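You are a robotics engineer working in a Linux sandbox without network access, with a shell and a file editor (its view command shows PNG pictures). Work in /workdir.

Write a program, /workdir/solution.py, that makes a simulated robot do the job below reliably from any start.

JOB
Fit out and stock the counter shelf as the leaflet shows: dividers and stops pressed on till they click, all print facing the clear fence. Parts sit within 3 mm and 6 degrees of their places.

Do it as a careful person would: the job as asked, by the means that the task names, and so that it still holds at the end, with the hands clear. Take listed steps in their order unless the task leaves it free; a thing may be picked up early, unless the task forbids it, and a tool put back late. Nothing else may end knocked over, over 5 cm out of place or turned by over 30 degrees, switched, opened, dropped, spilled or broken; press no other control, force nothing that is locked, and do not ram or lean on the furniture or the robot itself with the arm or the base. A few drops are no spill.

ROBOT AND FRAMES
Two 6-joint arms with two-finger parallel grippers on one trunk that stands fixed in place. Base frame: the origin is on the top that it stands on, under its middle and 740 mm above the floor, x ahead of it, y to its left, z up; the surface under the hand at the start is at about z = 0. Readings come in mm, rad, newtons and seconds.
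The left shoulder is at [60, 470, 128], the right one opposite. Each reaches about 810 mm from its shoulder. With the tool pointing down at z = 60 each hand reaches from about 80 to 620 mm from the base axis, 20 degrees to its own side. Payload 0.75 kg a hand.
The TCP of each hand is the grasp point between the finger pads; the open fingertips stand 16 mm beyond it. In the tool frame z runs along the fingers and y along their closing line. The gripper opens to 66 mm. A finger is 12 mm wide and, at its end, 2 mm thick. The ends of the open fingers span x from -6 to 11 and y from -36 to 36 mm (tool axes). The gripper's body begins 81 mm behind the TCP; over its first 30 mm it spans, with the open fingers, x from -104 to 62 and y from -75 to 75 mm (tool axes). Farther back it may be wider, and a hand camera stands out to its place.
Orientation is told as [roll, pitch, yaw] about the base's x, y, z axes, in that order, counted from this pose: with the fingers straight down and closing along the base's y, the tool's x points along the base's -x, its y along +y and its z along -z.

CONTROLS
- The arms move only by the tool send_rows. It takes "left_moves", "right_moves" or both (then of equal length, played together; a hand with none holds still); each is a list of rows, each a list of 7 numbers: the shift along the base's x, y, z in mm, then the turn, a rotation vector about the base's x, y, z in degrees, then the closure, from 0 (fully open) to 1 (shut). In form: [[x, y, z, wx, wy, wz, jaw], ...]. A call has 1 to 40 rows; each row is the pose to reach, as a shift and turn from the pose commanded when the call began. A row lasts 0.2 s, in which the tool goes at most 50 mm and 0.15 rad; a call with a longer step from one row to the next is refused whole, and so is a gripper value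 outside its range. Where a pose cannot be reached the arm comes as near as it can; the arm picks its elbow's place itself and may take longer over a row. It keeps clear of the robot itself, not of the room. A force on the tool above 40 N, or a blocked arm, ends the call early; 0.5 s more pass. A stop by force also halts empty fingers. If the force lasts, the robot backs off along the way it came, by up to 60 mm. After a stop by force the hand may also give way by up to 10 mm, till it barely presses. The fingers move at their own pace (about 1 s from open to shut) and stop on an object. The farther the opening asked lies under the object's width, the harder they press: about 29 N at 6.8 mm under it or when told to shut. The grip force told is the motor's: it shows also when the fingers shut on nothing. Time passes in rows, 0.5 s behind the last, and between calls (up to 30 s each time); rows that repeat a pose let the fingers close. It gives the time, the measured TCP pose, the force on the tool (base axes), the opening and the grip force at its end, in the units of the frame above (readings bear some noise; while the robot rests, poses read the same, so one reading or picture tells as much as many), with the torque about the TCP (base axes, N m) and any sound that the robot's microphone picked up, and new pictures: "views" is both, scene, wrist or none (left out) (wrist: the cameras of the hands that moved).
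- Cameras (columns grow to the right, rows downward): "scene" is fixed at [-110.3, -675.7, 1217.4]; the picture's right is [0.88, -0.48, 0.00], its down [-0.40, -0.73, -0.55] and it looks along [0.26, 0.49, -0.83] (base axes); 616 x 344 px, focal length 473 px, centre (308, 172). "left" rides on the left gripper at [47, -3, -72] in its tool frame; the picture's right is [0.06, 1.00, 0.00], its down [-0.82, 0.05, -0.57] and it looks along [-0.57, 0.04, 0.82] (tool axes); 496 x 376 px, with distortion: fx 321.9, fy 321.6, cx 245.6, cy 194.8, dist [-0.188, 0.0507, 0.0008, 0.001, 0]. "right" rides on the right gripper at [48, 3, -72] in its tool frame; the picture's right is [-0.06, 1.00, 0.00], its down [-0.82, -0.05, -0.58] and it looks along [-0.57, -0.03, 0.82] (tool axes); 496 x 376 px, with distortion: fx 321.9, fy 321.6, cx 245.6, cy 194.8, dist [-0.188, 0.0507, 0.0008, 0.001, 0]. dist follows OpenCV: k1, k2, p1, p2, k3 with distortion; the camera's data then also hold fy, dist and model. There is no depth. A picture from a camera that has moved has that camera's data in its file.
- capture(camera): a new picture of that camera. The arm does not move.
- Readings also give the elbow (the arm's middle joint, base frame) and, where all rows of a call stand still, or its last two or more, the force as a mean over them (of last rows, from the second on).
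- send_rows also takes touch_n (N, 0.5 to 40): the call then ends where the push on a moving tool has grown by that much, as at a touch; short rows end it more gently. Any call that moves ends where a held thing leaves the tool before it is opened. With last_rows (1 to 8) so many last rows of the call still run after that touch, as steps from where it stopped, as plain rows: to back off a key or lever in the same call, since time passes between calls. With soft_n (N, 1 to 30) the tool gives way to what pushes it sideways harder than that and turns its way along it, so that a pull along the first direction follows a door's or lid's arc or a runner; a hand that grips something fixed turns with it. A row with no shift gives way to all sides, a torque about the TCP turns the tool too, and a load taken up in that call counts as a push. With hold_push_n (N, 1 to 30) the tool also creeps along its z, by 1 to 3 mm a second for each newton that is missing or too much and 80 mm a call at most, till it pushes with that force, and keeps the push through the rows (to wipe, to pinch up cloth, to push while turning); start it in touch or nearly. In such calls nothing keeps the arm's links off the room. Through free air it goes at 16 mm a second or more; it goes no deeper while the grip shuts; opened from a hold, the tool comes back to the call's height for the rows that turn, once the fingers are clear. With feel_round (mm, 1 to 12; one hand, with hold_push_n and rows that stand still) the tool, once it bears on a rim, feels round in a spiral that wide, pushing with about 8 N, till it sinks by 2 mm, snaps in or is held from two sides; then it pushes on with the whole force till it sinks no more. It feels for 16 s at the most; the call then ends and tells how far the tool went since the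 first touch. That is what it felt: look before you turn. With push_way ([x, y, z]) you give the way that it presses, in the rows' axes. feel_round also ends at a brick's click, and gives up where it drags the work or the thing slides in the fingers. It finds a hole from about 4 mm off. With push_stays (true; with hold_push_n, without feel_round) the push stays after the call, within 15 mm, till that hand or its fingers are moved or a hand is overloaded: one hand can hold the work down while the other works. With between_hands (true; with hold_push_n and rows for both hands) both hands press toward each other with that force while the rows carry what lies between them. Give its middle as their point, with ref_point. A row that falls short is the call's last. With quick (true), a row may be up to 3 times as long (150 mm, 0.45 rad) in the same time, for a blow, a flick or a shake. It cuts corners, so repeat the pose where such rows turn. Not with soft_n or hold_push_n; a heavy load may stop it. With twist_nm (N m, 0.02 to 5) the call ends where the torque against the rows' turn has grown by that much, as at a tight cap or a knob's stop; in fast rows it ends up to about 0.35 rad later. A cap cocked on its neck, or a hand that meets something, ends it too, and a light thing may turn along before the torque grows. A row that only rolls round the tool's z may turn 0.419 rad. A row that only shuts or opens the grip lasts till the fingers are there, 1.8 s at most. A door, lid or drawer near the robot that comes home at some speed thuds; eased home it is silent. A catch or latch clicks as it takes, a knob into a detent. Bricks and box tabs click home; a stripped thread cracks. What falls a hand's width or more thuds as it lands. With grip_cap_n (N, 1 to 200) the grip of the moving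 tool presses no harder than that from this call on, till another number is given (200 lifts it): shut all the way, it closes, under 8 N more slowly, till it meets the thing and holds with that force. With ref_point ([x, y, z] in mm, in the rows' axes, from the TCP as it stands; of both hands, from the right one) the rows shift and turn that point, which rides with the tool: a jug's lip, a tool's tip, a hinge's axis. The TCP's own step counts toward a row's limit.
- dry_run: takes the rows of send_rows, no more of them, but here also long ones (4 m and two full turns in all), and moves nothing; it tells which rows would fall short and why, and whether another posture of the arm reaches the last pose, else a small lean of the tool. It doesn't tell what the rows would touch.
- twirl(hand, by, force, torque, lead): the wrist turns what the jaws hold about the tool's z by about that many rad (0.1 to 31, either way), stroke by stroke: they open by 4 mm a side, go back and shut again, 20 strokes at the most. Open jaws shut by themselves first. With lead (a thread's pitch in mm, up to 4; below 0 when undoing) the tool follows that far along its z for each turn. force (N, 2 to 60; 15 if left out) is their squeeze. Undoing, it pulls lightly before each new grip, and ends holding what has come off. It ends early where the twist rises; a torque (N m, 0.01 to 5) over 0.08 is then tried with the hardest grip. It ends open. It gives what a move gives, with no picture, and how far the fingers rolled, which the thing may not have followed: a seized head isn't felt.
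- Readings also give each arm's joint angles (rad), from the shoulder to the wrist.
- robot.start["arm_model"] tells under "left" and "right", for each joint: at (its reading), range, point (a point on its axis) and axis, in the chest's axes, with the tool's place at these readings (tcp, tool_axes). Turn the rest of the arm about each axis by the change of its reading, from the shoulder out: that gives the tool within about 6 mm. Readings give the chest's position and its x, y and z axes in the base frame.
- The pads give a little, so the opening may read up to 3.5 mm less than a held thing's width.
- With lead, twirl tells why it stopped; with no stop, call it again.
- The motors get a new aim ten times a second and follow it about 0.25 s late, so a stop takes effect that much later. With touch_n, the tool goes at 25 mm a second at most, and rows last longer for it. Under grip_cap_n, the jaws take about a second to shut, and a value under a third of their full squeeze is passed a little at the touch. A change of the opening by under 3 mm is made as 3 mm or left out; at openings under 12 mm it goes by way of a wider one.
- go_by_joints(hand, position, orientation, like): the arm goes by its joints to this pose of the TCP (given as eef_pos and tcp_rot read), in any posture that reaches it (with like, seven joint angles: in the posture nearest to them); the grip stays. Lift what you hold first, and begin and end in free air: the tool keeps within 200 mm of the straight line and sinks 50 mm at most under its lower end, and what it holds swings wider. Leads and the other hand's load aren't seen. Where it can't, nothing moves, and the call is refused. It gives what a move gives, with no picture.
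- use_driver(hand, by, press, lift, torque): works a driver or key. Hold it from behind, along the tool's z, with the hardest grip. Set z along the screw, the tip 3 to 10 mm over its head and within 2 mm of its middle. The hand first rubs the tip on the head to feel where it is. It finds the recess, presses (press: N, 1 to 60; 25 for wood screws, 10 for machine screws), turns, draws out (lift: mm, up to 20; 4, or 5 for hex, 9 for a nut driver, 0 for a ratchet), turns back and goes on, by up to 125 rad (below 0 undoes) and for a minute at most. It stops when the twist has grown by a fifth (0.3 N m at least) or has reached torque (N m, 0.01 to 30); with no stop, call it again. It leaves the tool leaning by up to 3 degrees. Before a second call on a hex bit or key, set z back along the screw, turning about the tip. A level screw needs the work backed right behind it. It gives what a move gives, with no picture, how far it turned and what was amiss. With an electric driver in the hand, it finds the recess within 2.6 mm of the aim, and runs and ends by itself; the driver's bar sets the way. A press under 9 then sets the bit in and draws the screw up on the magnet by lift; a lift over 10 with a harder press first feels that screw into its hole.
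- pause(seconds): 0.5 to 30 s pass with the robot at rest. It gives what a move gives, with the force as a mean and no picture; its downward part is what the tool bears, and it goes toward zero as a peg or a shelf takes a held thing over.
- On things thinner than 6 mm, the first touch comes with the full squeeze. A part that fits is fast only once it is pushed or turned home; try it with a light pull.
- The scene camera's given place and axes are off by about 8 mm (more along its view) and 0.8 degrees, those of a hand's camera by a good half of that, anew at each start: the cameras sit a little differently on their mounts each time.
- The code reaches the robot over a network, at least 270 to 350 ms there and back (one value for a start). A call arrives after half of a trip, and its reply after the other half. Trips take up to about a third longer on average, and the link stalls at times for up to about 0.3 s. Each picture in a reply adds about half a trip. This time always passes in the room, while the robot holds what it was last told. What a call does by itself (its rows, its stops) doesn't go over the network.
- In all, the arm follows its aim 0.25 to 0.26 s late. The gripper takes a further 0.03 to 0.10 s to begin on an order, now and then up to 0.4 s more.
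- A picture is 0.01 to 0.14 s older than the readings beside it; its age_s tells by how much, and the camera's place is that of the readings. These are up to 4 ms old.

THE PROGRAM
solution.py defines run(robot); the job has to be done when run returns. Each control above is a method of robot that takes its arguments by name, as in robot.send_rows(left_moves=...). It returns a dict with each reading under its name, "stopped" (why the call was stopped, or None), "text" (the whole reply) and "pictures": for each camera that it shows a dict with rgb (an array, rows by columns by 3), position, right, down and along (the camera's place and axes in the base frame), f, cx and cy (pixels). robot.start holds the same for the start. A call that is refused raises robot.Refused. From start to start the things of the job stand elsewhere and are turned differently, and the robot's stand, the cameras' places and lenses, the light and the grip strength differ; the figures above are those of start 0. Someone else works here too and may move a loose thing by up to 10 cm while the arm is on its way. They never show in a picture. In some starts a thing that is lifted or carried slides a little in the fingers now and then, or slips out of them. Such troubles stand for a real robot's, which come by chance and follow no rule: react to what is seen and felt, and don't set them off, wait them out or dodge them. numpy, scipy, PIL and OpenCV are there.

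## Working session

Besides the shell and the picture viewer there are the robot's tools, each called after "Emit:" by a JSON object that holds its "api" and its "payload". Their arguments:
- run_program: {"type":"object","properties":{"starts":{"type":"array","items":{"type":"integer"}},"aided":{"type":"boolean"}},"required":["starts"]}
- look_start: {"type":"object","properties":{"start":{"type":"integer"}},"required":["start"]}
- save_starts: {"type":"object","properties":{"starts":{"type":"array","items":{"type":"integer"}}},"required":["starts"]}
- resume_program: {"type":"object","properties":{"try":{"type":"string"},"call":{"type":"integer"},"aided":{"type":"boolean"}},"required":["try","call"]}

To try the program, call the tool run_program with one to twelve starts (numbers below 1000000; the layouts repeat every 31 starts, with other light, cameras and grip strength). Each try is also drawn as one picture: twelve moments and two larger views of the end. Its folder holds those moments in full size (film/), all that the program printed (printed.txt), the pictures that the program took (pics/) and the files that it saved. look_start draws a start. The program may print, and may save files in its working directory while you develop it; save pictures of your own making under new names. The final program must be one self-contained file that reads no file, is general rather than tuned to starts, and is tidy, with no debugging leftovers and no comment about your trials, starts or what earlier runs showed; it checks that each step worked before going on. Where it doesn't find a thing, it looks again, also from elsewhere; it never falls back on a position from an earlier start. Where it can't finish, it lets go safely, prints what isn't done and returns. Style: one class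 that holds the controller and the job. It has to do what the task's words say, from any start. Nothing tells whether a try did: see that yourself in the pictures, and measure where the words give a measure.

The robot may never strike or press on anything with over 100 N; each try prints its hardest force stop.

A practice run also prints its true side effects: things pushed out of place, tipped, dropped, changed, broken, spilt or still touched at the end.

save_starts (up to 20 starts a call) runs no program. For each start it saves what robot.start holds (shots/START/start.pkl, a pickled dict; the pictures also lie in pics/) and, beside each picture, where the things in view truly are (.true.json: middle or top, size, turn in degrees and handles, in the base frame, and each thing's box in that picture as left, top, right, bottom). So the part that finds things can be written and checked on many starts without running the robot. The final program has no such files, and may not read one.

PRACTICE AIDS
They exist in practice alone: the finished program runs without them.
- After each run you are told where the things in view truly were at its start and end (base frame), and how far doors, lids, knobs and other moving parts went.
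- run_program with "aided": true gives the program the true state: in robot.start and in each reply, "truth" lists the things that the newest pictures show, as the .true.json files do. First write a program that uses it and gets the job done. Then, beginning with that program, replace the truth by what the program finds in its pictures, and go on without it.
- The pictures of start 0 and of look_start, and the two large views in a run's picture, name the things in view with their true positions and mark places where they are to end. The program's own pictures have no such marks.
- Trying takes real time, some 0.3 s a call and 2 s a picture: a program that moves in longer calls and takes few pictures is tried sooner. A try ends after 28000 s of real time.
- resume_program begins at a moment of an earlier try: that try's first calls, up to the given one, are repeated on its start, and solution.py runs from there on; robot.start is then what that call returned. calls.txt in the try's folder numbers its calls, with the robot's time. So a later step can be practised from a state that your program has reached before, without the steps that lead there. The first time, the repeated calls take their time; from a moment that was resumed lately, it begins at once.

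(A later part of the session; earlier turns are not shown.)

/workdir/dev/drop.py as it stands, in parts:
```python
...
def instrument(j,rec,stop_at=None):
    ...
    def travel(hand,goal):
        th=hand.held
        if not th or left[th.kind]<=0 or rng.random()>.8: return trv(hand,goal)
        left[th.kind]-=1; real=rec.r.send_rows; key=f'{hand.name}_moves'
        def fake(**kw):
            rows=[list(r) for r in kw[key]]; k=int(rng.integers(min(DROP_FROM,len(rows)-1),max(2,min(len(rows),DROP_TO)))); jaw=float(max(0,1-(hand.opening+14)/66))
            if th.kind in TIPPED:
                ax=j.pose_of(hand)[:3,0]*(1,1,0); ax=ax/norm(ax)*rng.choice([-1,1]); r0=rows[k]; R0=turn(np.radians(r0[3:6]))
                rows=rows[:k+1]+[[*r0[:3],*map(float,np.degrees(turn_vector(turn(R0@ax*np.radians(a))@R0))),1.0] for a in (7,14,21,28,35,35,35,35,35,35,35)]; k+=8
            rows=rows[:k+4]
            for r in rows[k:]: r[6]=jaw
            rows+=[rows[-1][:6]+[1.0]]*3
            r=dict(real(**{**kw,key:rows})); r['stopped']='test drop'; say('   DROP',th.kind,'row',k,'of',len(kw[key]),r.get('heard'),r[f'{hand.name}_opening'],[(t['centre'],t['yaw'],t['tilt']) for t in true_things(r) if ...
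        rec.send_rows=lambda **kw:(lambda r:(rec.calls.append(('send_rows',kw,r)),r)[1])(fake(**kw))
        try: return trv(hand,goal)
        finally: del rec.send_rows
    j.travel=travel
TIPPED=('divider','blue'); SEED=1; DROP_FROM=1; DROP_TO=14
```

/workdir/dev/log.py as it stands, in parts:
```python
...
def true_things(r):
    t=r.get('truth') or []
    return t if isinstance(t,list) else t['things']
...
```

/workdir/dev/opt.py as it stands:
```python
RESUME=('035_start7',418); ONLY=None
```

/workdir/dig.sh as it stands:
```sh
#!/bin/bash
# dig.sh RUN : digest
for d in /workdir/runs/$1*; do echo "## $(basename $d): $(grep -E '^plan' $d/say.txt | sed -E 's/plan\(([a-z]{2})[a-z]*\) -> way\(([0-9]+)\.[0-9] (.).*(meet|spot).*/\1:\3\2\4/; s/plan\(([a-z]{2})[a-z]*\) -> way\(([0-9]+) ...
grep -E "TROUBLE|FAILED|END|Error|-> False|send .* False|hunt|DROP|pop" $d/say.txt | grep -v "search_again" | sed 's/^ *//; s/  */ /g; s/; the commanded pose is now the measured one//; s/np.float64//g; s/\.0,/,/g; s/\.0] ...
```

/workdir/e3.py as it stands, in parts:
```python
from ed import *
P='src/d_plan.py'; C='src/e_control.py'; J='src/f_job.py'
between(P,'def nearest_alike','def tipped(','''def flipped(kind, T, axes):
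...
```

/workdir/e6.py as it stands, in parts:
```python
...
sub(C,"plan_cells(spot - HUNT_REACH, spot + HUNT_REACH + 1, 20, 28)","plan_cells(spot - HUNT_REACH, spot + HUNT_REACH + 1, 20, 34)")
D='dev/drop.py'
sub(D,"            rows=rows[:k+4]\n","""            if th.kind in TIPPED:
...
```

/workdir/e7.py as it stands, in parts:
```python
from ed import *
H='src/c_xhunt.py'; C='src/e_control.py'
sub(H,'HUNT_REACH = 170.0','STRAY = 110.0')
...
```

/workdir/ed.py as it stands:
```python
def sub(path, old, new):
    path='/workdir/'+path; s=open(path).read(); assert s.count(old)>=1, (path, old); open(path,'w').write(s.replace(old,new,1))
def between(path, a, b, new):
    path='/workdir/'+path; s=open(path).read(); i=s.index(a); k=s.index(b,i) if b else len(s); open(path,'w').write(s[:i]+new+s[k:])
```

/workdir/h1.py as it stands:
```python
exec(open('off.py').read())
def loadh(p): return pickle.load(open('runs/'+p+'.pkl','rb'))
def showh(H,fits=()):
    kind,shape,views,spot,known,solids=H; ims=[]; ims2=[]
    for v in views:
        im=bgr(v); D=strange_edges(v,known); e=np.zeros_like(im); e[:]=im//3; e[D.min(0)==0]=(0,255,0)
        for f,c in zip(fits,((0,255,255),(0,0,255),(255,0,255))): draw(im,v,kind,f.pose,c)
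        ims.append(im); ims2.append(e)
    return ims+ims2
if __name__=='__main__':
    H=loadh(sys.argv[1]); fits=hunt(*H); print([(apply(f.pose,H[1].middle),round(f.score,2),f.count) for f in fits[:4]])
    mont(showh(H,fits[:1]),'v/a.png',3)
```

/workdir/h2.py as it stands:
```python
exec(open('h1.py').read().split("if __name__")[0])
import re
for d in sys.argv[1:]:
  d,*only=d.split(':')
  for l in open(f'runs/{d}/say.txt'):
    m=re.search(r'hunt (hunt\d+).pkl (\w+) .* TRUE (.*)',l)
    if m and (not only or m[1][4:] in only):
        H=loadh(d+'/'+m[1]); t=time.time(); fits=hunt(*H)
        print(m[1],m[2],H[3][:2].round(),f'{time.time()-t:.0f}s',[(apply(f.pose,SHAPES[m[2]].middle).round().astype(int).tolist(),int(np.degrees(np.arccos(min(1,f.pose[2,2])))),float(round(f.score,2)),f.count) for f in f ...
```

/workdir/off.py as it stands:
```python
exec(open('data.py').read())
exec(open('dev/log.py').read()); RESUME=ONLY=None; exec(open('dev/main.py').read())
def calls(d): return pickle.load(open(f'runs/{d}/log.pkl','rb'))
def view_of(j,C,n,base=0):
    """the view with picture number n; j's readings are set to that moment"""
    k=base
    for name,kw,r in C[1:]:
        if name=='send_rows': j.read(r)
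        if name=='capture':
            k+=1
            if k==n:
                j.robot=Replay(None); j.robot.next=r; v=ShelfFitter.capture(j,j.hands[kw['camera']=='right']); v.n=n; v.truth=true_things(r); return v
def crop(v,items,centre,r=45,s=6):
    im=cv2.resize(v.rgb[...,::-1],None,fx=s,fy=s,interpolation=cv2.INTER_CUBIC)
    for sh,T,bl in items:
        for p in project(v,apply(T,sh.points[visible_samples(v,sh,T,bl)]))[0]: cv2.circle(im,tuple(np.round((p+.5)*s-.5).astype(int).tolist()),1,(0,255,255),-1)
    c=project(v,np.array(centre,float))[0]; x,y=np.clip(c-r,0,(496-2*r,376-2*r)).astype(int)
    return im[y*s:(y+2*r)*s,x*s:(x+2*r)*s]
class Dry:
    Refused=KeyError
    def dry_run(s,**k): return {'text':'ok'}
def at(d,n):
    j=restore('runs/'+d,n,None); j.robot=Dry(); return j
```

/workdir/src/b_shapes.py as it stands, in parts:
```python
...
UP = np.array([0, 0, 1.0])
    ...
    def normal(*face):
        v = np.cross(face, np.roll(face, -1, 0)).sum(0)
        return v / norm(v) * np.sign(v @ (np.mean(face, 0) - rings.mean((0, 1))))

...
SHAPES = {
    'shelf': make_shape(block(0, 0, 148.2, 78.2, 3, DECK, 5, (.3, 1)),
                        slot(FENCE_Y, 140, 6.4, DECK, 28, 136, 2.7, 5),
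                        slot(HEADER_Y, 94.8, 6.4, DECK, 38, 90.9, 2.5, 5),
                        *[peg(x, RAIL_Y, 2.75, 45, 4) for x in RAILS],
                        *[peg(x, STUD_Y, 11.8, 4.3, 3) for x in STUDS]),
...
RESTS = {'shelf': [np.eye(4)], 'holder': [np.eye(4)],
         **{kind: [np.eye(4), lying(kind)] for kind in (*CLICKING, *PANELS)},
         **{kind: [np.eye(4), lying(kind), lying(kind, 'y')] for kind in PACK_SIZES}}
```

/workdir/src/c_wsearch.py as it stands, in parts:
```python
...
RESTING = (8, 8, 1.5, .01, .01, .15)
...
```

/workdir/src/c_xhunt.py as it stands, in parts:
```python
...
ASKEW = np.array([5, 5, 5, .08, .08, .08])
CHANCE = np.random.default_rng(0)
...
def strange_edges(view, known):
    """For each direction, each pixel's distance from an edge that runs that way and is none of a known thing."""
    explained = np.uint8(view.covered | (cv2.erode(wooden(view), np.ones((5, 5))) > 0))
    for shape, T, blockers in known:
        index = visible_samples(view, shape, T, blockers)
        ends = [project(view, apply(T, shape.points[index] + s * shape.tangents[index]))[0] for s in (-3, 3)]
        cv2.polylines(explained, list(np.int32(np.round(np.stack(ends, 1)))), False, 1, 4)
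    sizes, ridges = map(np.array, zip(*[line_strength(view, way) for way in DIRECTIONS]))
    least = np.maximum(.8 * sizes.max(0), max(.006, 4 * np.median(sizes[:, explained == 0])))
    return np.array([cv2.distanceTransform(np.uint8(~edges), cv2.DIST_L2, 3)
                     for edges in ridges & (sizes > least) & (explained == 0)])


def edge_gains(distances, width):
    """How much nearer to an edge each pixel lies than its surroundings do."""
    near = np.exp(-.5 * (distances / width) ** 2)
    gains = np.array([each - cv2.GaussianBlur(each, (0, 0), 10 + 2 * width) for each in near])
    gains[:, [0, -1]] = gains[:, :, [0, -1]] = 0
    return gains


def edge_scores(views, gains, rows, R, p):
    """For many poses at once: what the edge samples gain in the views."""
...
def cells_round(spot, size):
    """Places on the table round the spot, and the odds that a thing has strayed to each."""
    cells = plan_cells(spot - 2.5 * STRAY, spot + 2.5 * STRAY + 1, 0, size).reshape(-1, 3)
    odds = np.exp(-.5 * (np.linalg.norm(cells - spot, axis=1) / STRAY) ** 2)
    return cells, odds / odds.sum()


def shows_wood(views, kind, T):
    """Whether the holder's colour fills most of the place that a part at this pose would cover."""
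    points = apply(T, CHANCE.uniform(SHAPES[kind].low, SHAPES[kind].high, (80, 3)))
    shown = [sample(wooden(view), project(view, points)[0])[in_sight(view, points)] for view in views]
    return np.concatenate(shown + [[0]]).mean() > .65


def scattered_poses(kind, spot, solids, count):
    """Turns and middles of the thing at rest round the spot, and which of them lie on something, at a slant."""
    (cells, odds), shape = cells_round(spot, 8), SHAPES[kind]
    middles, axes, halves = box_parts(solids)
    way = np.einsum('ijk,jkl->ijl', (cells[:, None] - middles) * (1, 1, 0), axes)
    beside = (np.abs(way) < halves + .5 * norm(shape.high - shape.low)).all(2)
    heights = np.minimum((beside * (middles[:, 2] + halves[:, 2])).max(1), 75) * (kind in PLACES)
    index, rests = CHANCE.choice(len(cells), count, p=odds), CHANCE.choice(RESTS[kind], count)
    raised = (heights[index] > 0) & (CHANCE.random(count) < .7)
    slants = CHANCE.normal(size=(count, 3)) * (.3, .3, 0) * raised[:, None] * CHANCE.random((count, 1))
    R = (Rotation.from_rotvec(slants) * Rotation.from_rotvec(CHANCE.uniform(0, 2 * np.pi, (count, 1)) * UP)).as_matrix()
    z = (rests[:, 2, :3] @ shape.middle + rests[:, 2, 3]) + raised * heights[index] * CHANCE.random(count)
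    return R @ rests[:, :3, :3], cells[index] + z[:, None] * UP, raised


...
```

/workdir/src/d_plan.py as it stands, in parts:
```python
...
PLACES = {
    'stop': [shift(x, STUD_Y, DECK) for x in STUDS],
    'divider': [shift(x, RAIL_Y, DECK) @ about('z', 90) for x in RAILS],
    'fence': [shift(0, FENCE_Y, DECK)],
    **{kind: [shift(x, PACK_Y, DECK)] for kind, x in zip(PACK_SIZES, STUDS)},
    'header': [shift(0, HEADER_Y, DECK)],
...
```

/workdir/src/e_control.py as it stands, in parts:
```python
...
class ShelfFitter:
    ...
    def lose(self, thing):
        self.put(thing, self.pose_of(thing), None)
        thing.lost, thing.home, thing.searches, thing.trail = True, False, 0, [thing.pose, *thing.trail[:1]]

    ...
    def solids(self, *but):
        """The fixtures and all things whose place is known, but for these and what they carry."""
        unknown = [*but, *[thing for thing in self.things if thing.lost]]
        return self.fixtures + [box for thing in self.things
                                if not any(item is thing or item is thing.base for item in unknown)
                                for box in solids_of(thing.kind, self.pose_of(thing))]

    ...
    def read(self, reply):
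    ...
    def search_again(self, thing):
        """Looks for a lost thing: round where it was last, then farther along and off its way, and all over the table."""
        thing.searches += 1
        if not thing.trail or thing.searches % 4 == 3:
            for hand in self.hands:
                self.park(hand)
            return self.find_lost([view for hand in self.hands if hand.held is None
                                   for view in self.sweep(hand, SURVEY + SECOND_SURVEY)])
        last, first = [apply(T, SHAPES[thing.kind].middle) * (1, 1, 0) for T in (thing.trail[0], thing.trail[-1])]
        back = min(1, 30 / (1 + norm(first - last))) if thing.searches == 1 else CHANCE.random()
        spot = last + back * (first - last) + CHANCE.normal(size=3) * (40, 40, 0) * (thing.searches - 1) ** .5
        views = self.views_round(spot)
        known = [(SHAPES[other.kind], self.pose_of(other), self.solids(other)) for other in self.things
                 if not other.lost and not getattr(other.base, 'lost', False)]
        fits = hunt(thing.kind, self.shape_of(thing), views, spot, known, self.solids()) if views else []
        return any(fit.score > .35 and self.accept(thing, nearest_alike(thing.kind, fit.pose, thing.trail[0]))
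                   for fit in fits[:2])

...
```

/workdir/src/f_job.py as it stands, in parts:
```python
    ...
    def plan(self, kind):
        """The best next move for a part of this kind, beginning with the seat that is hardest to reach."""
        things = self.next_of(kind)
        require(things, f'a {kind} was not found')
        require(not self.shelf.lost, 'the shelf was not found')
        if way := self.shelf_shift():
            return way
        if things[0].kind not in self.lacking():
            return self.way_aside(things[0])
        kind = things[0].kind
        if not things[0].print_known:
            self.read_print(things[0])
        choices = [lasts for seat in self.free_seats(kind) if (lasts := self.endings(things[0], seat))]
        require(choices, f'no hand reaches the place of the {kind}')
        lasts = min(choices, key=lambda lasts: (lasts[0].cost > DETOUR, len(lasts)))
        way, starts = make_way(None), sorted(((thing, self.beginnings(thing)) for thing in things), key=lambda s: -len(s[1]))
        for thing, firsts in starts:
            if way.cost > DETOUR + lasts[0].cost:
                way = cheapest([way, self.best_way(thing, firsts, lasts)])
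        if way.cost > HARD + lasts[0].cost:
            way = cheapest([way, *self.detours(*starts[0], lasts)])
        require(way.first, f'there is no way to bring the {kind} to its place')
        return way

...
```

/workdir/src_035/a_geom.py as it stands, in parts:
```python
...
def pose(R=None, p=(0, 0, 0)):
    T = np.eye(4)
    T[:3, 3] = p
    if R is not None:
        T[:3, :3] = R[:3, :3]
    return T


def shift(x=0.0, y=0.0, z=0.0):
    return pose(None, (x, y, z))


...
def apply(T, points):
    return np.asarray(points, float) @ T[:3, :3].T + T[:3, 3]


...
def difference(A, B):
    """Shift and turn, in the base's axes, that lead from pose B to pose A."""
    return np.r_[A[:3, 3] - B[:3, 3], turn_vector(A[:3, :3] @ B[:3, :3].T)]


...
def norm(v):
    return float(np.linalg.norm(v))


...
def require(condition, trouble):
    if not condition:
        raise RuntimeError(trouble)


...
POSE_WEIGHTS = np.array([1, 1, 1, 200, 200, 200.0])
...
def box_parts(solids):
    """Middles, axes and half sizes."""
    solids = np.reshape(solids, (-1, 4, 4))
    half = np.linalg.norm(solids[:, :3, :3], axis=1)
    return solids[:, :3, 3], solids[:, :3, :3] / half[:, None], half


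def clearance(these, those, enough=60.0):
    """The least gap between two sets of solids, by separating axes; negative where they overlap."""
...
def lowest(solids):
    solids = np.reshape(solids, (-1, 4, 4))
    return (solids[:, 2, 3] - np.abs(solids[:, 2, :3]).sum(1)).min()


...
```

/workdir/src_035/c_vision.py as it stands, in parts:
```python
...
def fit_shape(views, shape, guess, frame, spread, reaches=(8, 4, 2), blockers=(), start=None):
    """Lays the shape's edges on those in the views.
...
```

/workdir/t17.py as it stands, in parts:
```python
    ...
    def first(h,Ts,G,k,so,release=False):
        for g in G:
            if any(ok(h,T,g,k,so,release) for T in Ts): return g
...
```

View /workdir/v/a.png

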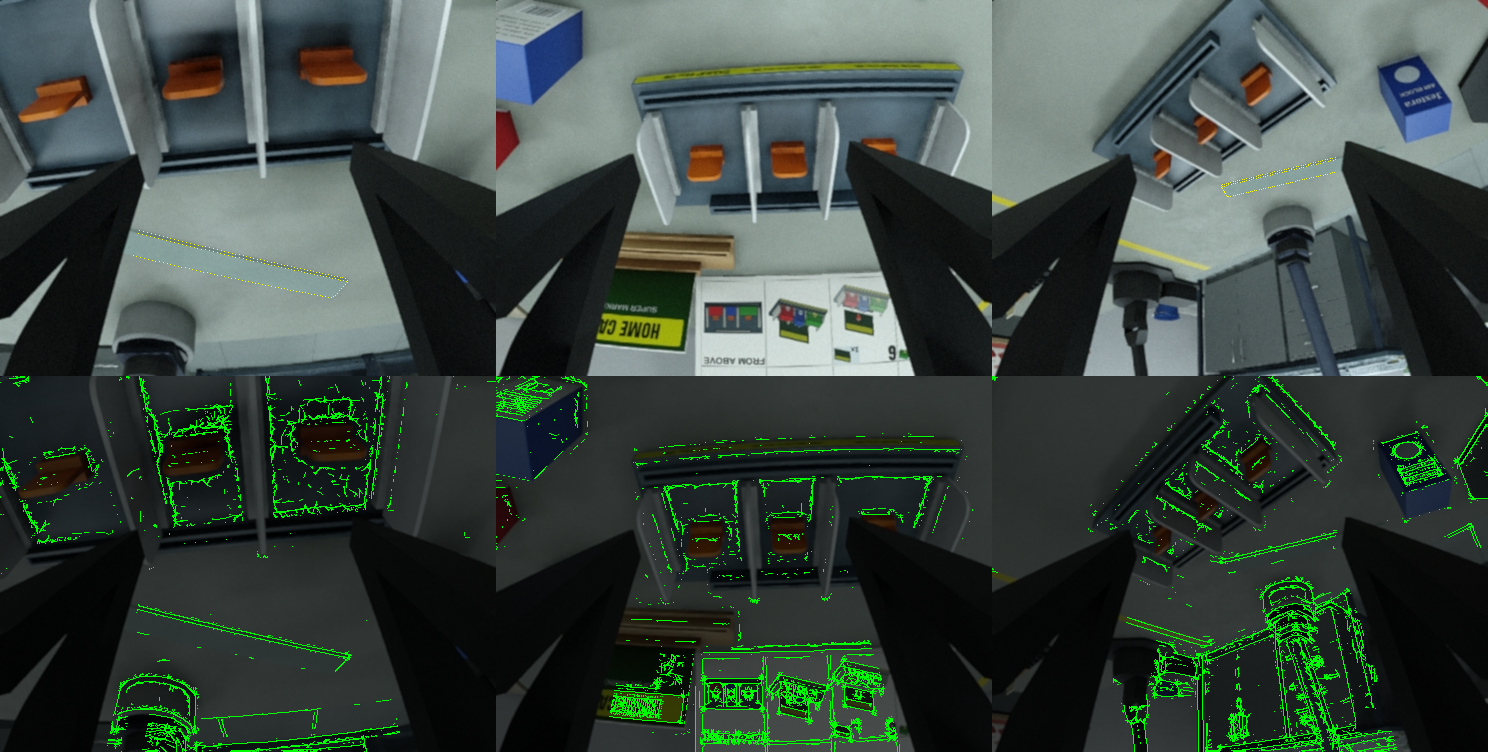

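```bash
cd /workdir && cat > e8.py <<'E'
from ed import *
H='src/c_xhunt.py'
between(H,'def scattered_poses',None,'''def scattered_poses(kind, spot, solids, raised, count):
    """Turns and middles of a thing round the spot: at rest on the table, or raised and aslant near the solids."""
    (cells, odds), shape = cells_round(spot, 8), SHAPES[kind]
    middles, axes, halves = box_parts(solids)
    way = np.einsum('ijk,jkl->ijl', (cells[:, None] - middles) * (1, 1, 0), axes)
    beside = (np.abs(way) < halves + .4 * norm(shape.high - shape.low)).all(2)
    heights = np.minimum((beside * (middles[:, 2] + halves[:, 2])).max(1), 75) * raised
    odds = odds * (1e-6 + (heights > 0))
    index, rests = CHANCE.choice(len(cells), count, p=odds / odds.sum()), CHANCE.choice(RESTS[kind], count)
    slants = CHANCE.normal(size=(count, 3)) * (.3, .3, 0) * raised * CHANCE.random((count, 1))
    R = (Rotation.from_rotvec(slants) * Rotation.from_rotvec(CHANCE.uniform(0, 2 * np.pi, (count, 1)) * UP)).as_matrix()
    z = rests[:, 2, :3] @ shape.middle + rests[:, 2, 3] + heights[index] * CHANCE.random(count)
    return R @ rests[:, :3, :3], cells[index] + z[:, None] * UP


def climb(kind, views, distances, R, p, raised):
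    """Lets the best of the poses climb by random moves to ones that lie better on the edges; the best come first."""
    shape = SHAPES[kind]
    rows = shape.rows[np.linspace(0, len(shape.rows) - 1, 60).astype(int)]
    rows[:, :3] -= shape.middle
    freedom = np.array([1, 1, raised, raised, raised, 1]) * np.repeat([1.3, 3.2 / (shape.high - shape.low).max()], 3)
    for width, keep, tries in ((6, 1000, 1), (6, 700, 12), (5, 400, 16), (4, 200, 24), (3, 120, 30), (2, 100, 40)):
        gains = [edge_gains(each, width) for each in distances]
        for _ in range(1 + 2 * (tries > 1)):
            moves = CHANCE.normal(size=(len(p) * tries, 6)) * CHANCE.random((len(p) * tries, 1)) * width * freedom
            moves[::tries] = 0
            R = Rotation.from_rotvec(moves[:, 3:]).as_matrix() @ np.repeat(R, tries, 0)
            p = np.repeat(p, tries, 0) + moves[:, :3]
            scores = edge_scores(views, gains, rows, R, p).reshape(-1, tries)
            best = np.argsort(-scores.max(1))[:keep]
            R, p = R[best * tries + scores.argmax(1)[best]], p[best * tries + scores.argmax(1)[best]]
    return [pose(turned, middle) @ shift(*-shape.middle) for turned, middle in zip(R, p)]


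def hunt(kind, shape, views, spot, known, solids):
    """Fits of a thing that stands or lies anyhow round the spot, by the edges that nothing else explains."""
    def borne(T, slack):
        return abs(min(lowest(T @ shape.solids), clearance(T @ shape.solids, solids))) < slack

    distances, fits = [strange_edges(view, known) for view in views], []
    for raised in (False, True)[:1 + (kind in PLACES)]:
        tried = []
        for T in climb(kind, views, distances, *scattered_poses(kind, spot, solids, raised, 100000), raised):
            if len(tried) < 10 and borne(T, 10) and all(norm(difference(T, other) * POSE_WEIGHTS) > 12 for other in tried):
                tried.append(T)
                frame = shift(*apply(T, SHAPES[kind].middle))
                fit = fit_shape(views, shape, T, frame, ASKEW if raised else RESTING, (5, 3, 2), solids)
                fit.worth = fit.score * fit.count ** .3 * (1 - .05 * raised)
                if borne(fit.pose, 4.5) and (kind == 'holder' or not shows_wood(views, kind, fit.pose)):
                    fits.append(fit)
    return sorted(fits, key=lambda fit: -fit.worth)
''')
sub(H,"max(.006, 4 *","max(.004, 3.8 *")
E
python3 e8.py; python3 h2.py 037_start7 036_start7:51:60:81:147:281:339 | cut -c1-200
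```

```text
hunt96 divider [407. 177.] 13s [([470, 114, 6], 98, 0.59, 554)] TRUE [([472, 109, 5], 97)]
hunt111 fence [ 282. -135.] 13s [([104, -109, 4], 90, 0.68, 344)] TRUE [([104, -109, 2], 90)]
hunt115 fence [ 393. -256.] 13s [([452, -337, 17], 0, 0.41, 513)] TRUE []
hunt51 stop [377.  37.] 12s [([342, 14, 28], 103, 0.78, 440)] TRUE [([340, 11, 27], 105), ([468, -32, 6], 101)]
hunt60 stop [340.  13.] 13s [([308, 163, 6], 101, 0.6, 163)] TRUE [([309, 159, 6], 101), ([468, -32, 6], 101)]
hunt81 stop [351.  -6.] 13s [([311, 125, 30], 17, 0.21, 293)] TRUE [([311, -188, 39], 0), ([309, 159, 6], 101), ([311, -110, 39], 0)]
hunt147 divider [327.  90.] 12s [([331, 84, 41], 16, 0.82, 678)] TRUE [([332, 82, 40], 16), ([226, 129, 28], 0), ([415, 224, 28], 0)]
hunt281 divider [341. -54.] 15s [([331, 86, 39], 18, 0.67, 383)] TRUE [([332, 82, 40], 16), ([310, -233, 46], 0), ([310, -76, 46], 0), ([310, -144, 46], 0)]
hunt339 divider [220. 172.] 15s [([331, 86, 41], 16, 0.78, 303)] TRUE [([332, 82, 40], 16)]
```

```bash
cd /workdir && cat > e9.py <<'E'
from ed import *
C='src/e_control.py'; J='src/f_job.py'
sub(C,"fit.score > .35 and self.accept","fit.score > .5 and self.accept")
sub(J,'''        require(way.first, f'there is no way to bring the {kind} to its place')
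''','''        if way.first is None and things[0].base is None:
            self.lose(things[CHANCE.integers(len(things))])
        require(way.first, f'there is no way to bring the {kind} to its place')
''')
sub('dev/drop.py',"SEED=1; DROP_FROM=1; DROP_TO=14","SEED=2; DROP_FROM=2; DROP_TO=5")
sub('dev/drop.py',"rng.random()>.8","rng.random()>1.8")
E
python3 e9.py; ./mk.sh "('035_start7',445)" None dev/drop.py
```

```text
2384 lines
```

Emit:
{"api": "resume_program", "payload": {"try": "035_start7", "call": 445, "aided": true}}

```text
start 7: the program ran to its end; ended at 2228 s after 678 calls; force stops 0; side effects: ln fresh broken; picture: runs/038_start7/film.png
truly, at the start (base frame, mm): counter shelf middle [310.0, -100.0, 19.0], turned -90.0 degrees; front fence middle [465.0, -324.0, 25.0], turned -95.0 degrees; header board middle [513.0, -328.0, 76.0], turned -95.0 degrees; dish bar pack middle [375.0, -359.0, 34.0], turned -73.0 degrees; freshener pack middle [178.0, -310.0, 45.0], turned 70.0 degrees; rose soap pack middle [262.0, -442.0, 38.0], turned -105.0 degrees; lane divider middle [368.0, 105.0, 28.0], turned -95.0 degrees; lane divider middle [227.0, 128.0, 28.0], turned -94.0 degrees; lane divider middle [415.0, 224.0, 28.0], turned -123.0 degrees; lane divider middle [152.0, 237.0, 28.0], turned -62.0 degrees; back stop middle [251.0, 352.0, 6.0], turned 130.0 degrees; back stop middle [500.0, 107.0, 6.0], turned -54.0 degrees; back stop middle [468.0, -32.0, 6.0], turned -163.0 degrees; panel holder middle [489.0, -326.0, 13.0], turned -95.0 degrees; counter shelf leaflet middle [659.0, -39.0, 133.0], turned -90.0 degrees; figure three tile middle [395.0, 393.0, 35.0], turned -90.0 degrees
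truly, at the end (base frame, mm): counter shelf middle [310.0, -100.0, 19.0], turned -90.0 degrees; front fence middle [246.0, -100.0, 35.0], turned -90.0 degrees; header board middle [376.0, -100.0, 86.0], turned -90.0 degrees; dish bar pack middle [277.0, -21.0, 52.0], turned -90.0 degrees; freshener pack middle [280.0, -112.0, 63.0], turned 90.0 degrees; rose soap pack middle [278.0, -189.0, 56.0], turned 90.0 degrees; lane divider middle [310.0, -233.0, 46.0], turned 90.0 degrees; lane divider middle [310.0, -144.0, 46.0], turned 90.0 degrees; lane divider middle [310.0, 33.0, 46.0], turned 90.0 degrees; lane divider middle [310.0, -76.0, 46.0], turned 90.0 degrees; back stop middle [311.0, -21.0, 39.0], turned -90.0 degrees; rupee tile middle [325.0, 513.0, 35.0], turned -90.0 degrees; figure five tile middle [325.0, 465.0, 35.0], turned -90.0 degrees; figure seven tile middle [395.0, 537.0, 35.0], turned -90.0 degrees; figure nine tile middle [395.0, 489.0, 35.0], turned -90.0 degrees; figure one tile middle [395.0, 441.0, 35.0], turned -90.0 degrees
Trouble: the right hand has not got through.
Trouble: the right hand has not got through.
Trouble: the right hand has not got through.
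Trouble: the right hand has not got through.
Trouble: the red does not sit right.
Trouble: a red was not found.
Trouble: a red was not found.
Trouble: a red was not found.
Trouble: a red was not found.
The shelf is fitted out and stocked.
```

```bash
cd /workdir; ./dig.sh 038 60 220
```

```text
## 038_start7: fe:r10 fe:r3 gr:r0 gr:r0 bl:r0 bl:r10H re:r0 re:r14H re:r19H he:r0 
DROP fence row 3 of 12 thud 0.0 [([437, -260, 17], -94, 0)]
send right False test drop thud [1.8 0.4 0.9] #459
TROUBLE the right hand has not got through
hunt hunt102.pkl fence [ 360.2 -171.8 0. ] 12s [([439, -258, 21], 0, (0.73), 473), ([439, -258, 21], 0, (0.73), 473), ([439, -258, 21], 0, (0.74), 473)] TRUE [([437, -260, 17], 0)]
DROP green row 2 of 13 thud 0.0 [([384, -333, 34], -75, 0)]
send right False test drop thud [-1.1 -1.5 -0.6] #566
TROUBLE the right hand has not got through
hunt hunt118.pkl green [ 382.1 -205.1 0. ] 12s [([389, -330, 34], 0, (0.83), 342), ([389, -330, 34], 0, (0.83), 342), ([389, -330, 34], 0, (0.83), 342)] TRUE [([384, -333, 34], 0)]
DROP blue row 11 of 26 thud 0.0 [([114, -301, 25], -114, 90)]
send right False test drop thud [0.5 0.5 1. ] #645
TROUBLE the right hand has not got through
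hunt hunt134.pkl blue [ 179.3 -306.6 0. ] 11s [([117, -303, 24], 89, (0.76), 475), ([117, -303, 25], 90, (0.72), 475), ([117, -301, 25], 88, (0.42), 479)] TRUE [([114, -301, 25], 90)]
DROP red row 4 of 9 thud 0.0 [([290, -355, 38], -99, 0)]
send right False test drop thud [-1.7 -1.3 0. ] #795
TROUBLE the right hand has not got through
hunt hunt152.pkl red [ 280.5 -217.9 0. ] 12s [([294, -354, 39], 89, (0.66), 453), ([294, -352, 39], 0, (0.63), 466), ([294, -352, 39], 0, (0.63), 466)] TRUE [([290, -355, 38], 0)]
refit red v166l 0.40/206 [-1. 3. -1.] [-0.8 0.5 0.9] FAILED
sits_right(red [ 89 -33 18] ) -> False [ 0.8 0.7 -0. ] true [ 87. -32. 58.] yaw 0 tilt 81
TROUBLE the red does not sit right
register(view168 shelf) -> False 0.00/0
hunt hunt168.pkl red [ 274.7 -353.5 0. ] 11s [([472, -380, 62], 84, (0.5), 213), ([472, -436, 94], 13, (0.43), 134), ([185, -166, 22], 90, (0.21), 228)] TRUE [([278, -187, 58], 81)]
TROUBLE a red was not found
register(view217 shelf) -> False 0.55/5
hunt hunt217.pkl red [ 310.8 -324.4 0. ] 11s [] TRUE [([278, -187, 58], 81)]
TROUBLE a red was not found
register(view220 shelf) -> False 0.82/11
hunt hunt220.pkl red [ 310.7 -323.1 0. ] 11s [] TRUE [([278, -187, 58], 81)]
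TROUBLE a red was not found
hunt hunt223.pkl red [ 343.5 -198.1 0. ] 10s [([279, -182, 59], 80, (0.83), 348), ([279, -182, 59], 80, (0.83), 346), ([279, -182, 59], 99, (0.81), 347)] TRUE [([278, -187, 58], 81)]
sits_right(blue [ 10 -33 18] ) -> False [ 2.7 1.2 -2.1] true [ 12. -30. 63.] yaw -180 tilt 180
END {} 679 258 2227.9
```

```bash
cd /workdir && cat > x5.py <<'E'
exec(open('off.py').read())
C=calls('038_start7')
for k,(n,kw,r) in enumerate(C):
    if r.get('heard') and r['heard']!='snap': print(k,r['heard'])
k=645-445
for i in range(k-2,k+1):
    r=C[i][2]; print(i,r['right_eef_pos'],[(t['centre'],t['tilt'],{a:b for a,b in t.items() if a not in('centre','tilt','name','size','yaw','box','foot_top_z')}) for t in true_things(r) if 'fresh' in t['name']])
print(np.round(C[k][1]['right_moves'],0)[:,[0,1,2,6]].tolist())
last=None
for k,(n,kw,r) in enumerate(C):
    t=[sorted(t.keys()) for t in true_things(r) if 'fresh' in t['name']]
    if t and t!=last: print(k,t); last=t
E
python3 x5.py; grep -n -A45 "== blue" runs/038_start7/say.txt | sed -n 12,75p | cut -c1-170; grep -l broken runs/*/printed.txt
```

```text
14 thud
121 thud
200 thud
265 crack
350 thud
198 [175.3, -305.8, 86.1] [([178.0, -310.0, 45.0], 0, {})]
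199 [174.7, -307.2, 126.6] [([179.0, -311.0, 85.0], 0, {})]
200 [189.1, -281.9, 184.5] [([114.0, -301.0, 25.0], 90, {})]
[[-0.0, 0.0, 39.0, 1.0], [2.0, 7.0, 48.0, 1.0], [6.0, 14.0, 50.0, 1.0], [11.0, 22.0, 53.0, 1.0], [16.0, 29.0, 55.0, 1.0], [21.0, 37.0, 56.0, 1.0], [25.0, 45.0, 58.0, 1.0], [30.0, 53.0, 59.0, 1.0], [35.0, 60.0, 60.0, 1.0], [39.0, 68.0, 61.0, 1.0], [43.0, 76.0, 62.0, 1.0], [48.0, 84.0, 62.0, 1.0], [52.0, 92.0, 62.0, 1.0], [56.0, 100.0, 62.0, 1.0], [61.0, 108.0, 61.0, 1.0], [65.0, 117.0, 60.0, 1.0], [69.0, 125.0, 59.0, 1.0], [73.0, 133.0, 58.0, 1.0], [76.0, 141.0, 57.0, 1.0], [80.0, 149.0, 55.0, 1.0], [84.0, 157.0, 53.0, 1.0], [87.0, 165.0, 51.0, 1.0], [91.0, 173.0, 48.0, 1.0], [94.0, 181.0, 45.0, 1.0], [97.0, 189.0, 42.0, 1.0], [97.0, 189.0, 42.0, 1.0]]
0 [['centre', 'foot_top_z', 'name', 'size', 'tilt', 'yaw']]
107-  TROUBLE the right hand has not got through
108-recover() #645 t1246 r188
109-  search_again(blue) #645 t1246 r188
110-    register(view134 shelf) -> True 0.62/695
111-    register(view135 shelf) -> True 0.74/185
112-    register(view136 shelf) -> True 0.73/356
113-    hunt hunt134.pkl blue [ 179.3 -306.6    0. ] 11s [([117.0, -303.0, 24.0], 89, np.float64(0.76), 475), ([117.0, -303.0, 25.0], 90, np.float64(0.72), 475), ([117.0,
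114-    refit blue v137r 0.87/169 [2.3 2.2 3.1] [-0.4  0.6  0. ] 
115-  search_again() -> True
116:== blue #671
117-  read_print(blue) #671 t1288 r218
118-    refit blue v138l 0.75/186 [-1.5  1.6 -0.1] [ 0.   0.2 -0.6] 
119-plan(blue) -> way(10.7 rightg(x-1 c0.0) > leftg(x-8 c2.7) meet)
120-pick_up(right blue g(x-1 c0.0)) #690 t1304 r225
121-  refit blue v139r 0.96/72 [ 1.3 -2.4  1.5] [ 0.1 -0.1  0.7] 
122-  refit blue v140r 0.90/101 [-0.7  0.2 -0.2] [ 0.2 -0.8 -0.1] 
123-hand_over(right ?) #700 t1335 r233
124-  refit blue v141r 0.69/71 [-0.1 -0.1 -0.4] [-1.5 -0.  -0.2] 
125-  refit blue v142l 0.80/64 [-0.2  1.1  0.8] [ 0.1  0.3 -1.5] 
126-  refit blue v143l 0.76/64 [-0.9  0.2  0.4] [ 0.1  0.4 -0.3] 
127-  send left True None crack [-0.3  3.1 -1.1]  #710
128-insert(left [ 10 -33  18]) #715 t1369 r250
129-  refit shelf v144l 0.81/407 [0.4 1.8 0.9] [-0.   0.2 -0.3] 
130-  refit blue v144l 0.60/46 [-0.8  0.1  1. ] [-0.  -0.4 -0.2] 
131-  measure None [  9.1 -34.7 121.7] [-1.1  4.7 -0.6] true [ 10. -34. 122.] yaw -180 tilt 174
132-  glide 1 [-1.1  0.3 18.1] yaw 0.05 F [ 3.1 -7.2 -0.2]
133-  refit shelf v146l 0.74/424 [-0.1  0.6 -0.5] [-0.6  0.   0. ] 
134-  register(view145 shelf) -> True 0.71/1270
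135-  refit blue v146l 0.66/146 [-1.4  0.   0.5] [0.1 1.9 0.1] 
136-  measure view145 [ 10.  -34.9  83.2] [-2.5  1.   0.1] true [ 10. -33.  83.] yaw -180 tilt 177
137-    glide 1 [-0.2 -0.3 17.1] yaw -0.03 F [ 3.3 -5.8  0.5]
138-    settle 5 [-0.4  0.1 13.5] yaw 0.18 F [-0.8  0.  -0.2]
139-    glide 1 [-0.9  0.1  6.9] yaw 0.04 F [-0.4 -0.2  0.9]
140-  enter(left [ 10 -33  18] 0) -> True
141-    glide 1 [1.3 0.3 0.1] yaw -0.21 F [0.3 0.4 5.9]
142-  push_home(left [ 10 -33  18] view145) -> True
143-    register(view147 shelf) -> True 0.76/797
144-    register(view148 shelf) -> True 0.70/1272
145-    refit blue v147l 0.83/179 [ 0.3 -0.5 -0.2] [ 0.1  0.  -0.2] 
146-  sits_right(blue [ 10 -33  18] ) -> True [ 1.6  0.6 -0.2] true [ 12. -30.  63.] yaw -180 tilt 180
147-== red #738
148-  read_print(red) #738 t1411 r277
149-    refit red v149r 0.47/124 [  5.  -12.9  -2.5] [ 0.2 -1.  91.4] 
150-plan(red) -> way(0.0 rightg(x0 c0.0) > rightg(x0 c0.0))
151-pick_up(right red g(x0 c0.0)) #783 t1423 r292
152-  refit red v150r 0.87/116 [-1.6  2.1  2.5] [ 0.1 -0.   0.1] 
153-  refit red v151r 0.83/128 [ 0.3  0.1 -0.3] [-0.1 -0.3  0. ] 
154-insert(right [ 89 -33  18]) #794 t1459 r299
155-   DROP red row 4 of 9 thud 0.0 [([290.0, -355.0, 38.0], -99.0, 0)]
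156-  send right False test drop thud [-1.7 -1.3  0. ]  #795
157-  TROUBLE the right hand has not got through
158-recover() #795 t1463 r300
159-  search_again(red) #795 t1463 r300
160-    register(view152 shelf) -> True 0.68/640
161-    register(view153 shelf) -> True 0.59/1247
```

```bash
cd /workdir; ls; wc -l src/*.py; cat mk.sh dig.sh build.py
```

```text
base.py
build.py
bundle.py
data.py
dev
dig.sh
dry_d.pkl
e1.py
e2.py
e3.py
e4.py
e5.py
e6.py
e7.py
e8.py
e9.py
ed.py
h1.py
h2.py
mk.sh
mont.py
o0.txt
o1.txt
off.py
p1.pkl
p2.pkl
pf.pkl
pf2.pkl
pics
runs
shelf_fit.py
shelfposes.pkl
shots
solution.py
src
src_027
src_034
src_035
start0
t1.py
t10.py
t11.py
t12.py
t13.py
t14.py
t15.py
t16.py
t17.py
t18.py
t19.py
t2.py
t20.py
t21.py
t22.py
t3.py
t4.py
t5.py
t6.py
t7.py
t8.py
t9.py
tr.py
track.pkl
u1.py
u2.py
u3.py
u4.py
u5.py
v
view.py
vis.py
vis0.py
w1.py
w2.py
w3.py
w4.py
w5.py
x1.py
x2.py
x3.py
x4.py
x5.py
y1.py
y2.py
y3.py
y4.py
   239 src/a_geom.py
   149 src/b_shapes.py
   185 src/c_vision.py
   189 src/c_wsearch.py
   130 src/c_xhunt.py
   188 src/d_paths.py
   246 src/d_plan.py
   389 src/e_control.py
   484 src/f_job.py
  2199 total
#!/bin/bash
# mk.sh [RESUME tuple] [ONLY tuple]
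cd /workdir; echo "RESUME=${1:-None}; ONLY=${2:-None}" > dev/opt.py; python3 build.py dev/log.py dev/opt.py dev/main.py $3
#!/bin/bash
# dig.sh RUN : digest
for d in /workdir/runs/$1*; do echo "## $(basename $d): $(grep -E '^plan' $d/say.txt | sed -E 's/plan\(([a-z]{2})[a-z]*\) -> way\(([0-9]+)\.[0-9] (.).*(meet|spot).*/\1:\3\2\4/; s/plan\(([a-z]{2})[a-z]*\) -> way\(([0-9]+)\.[0-9] (.).*/\1:\3\2/; s/meet/H/; s/spot/S/' | tr '\n' ' ')"
grep -E "TROUBLE|FAILED|END|Error|-> False|send .* False|hunt|DROP|pop" $d/say.txt | grep -v "search_again" | sed 's/^ *//; s/  */ /g; s/; the commanded pose is now the measured one//; s/np.float64//g; s/\.0,/,/g; s/\.0]/]/g' | cut -c1-${3:-150} | uniq | head -${2:-25}; done
"""build.py [dev file ...]: src/*.py (+ dev files) -> solution.py"""
import sys,glob
def source(): return ''.join(open(f).read() for f in sorted(glob.glob('/workdir/src/*.py')))
if __name__=='__main__':
    s=source()+''.join('\n\n'+open(f).read() for f in sys.argv[1:])
    compile(s,'solution.py','exec'); open('/workdir/solution.py','w').write(s); print(len(s.splitlines()),'lines')
```

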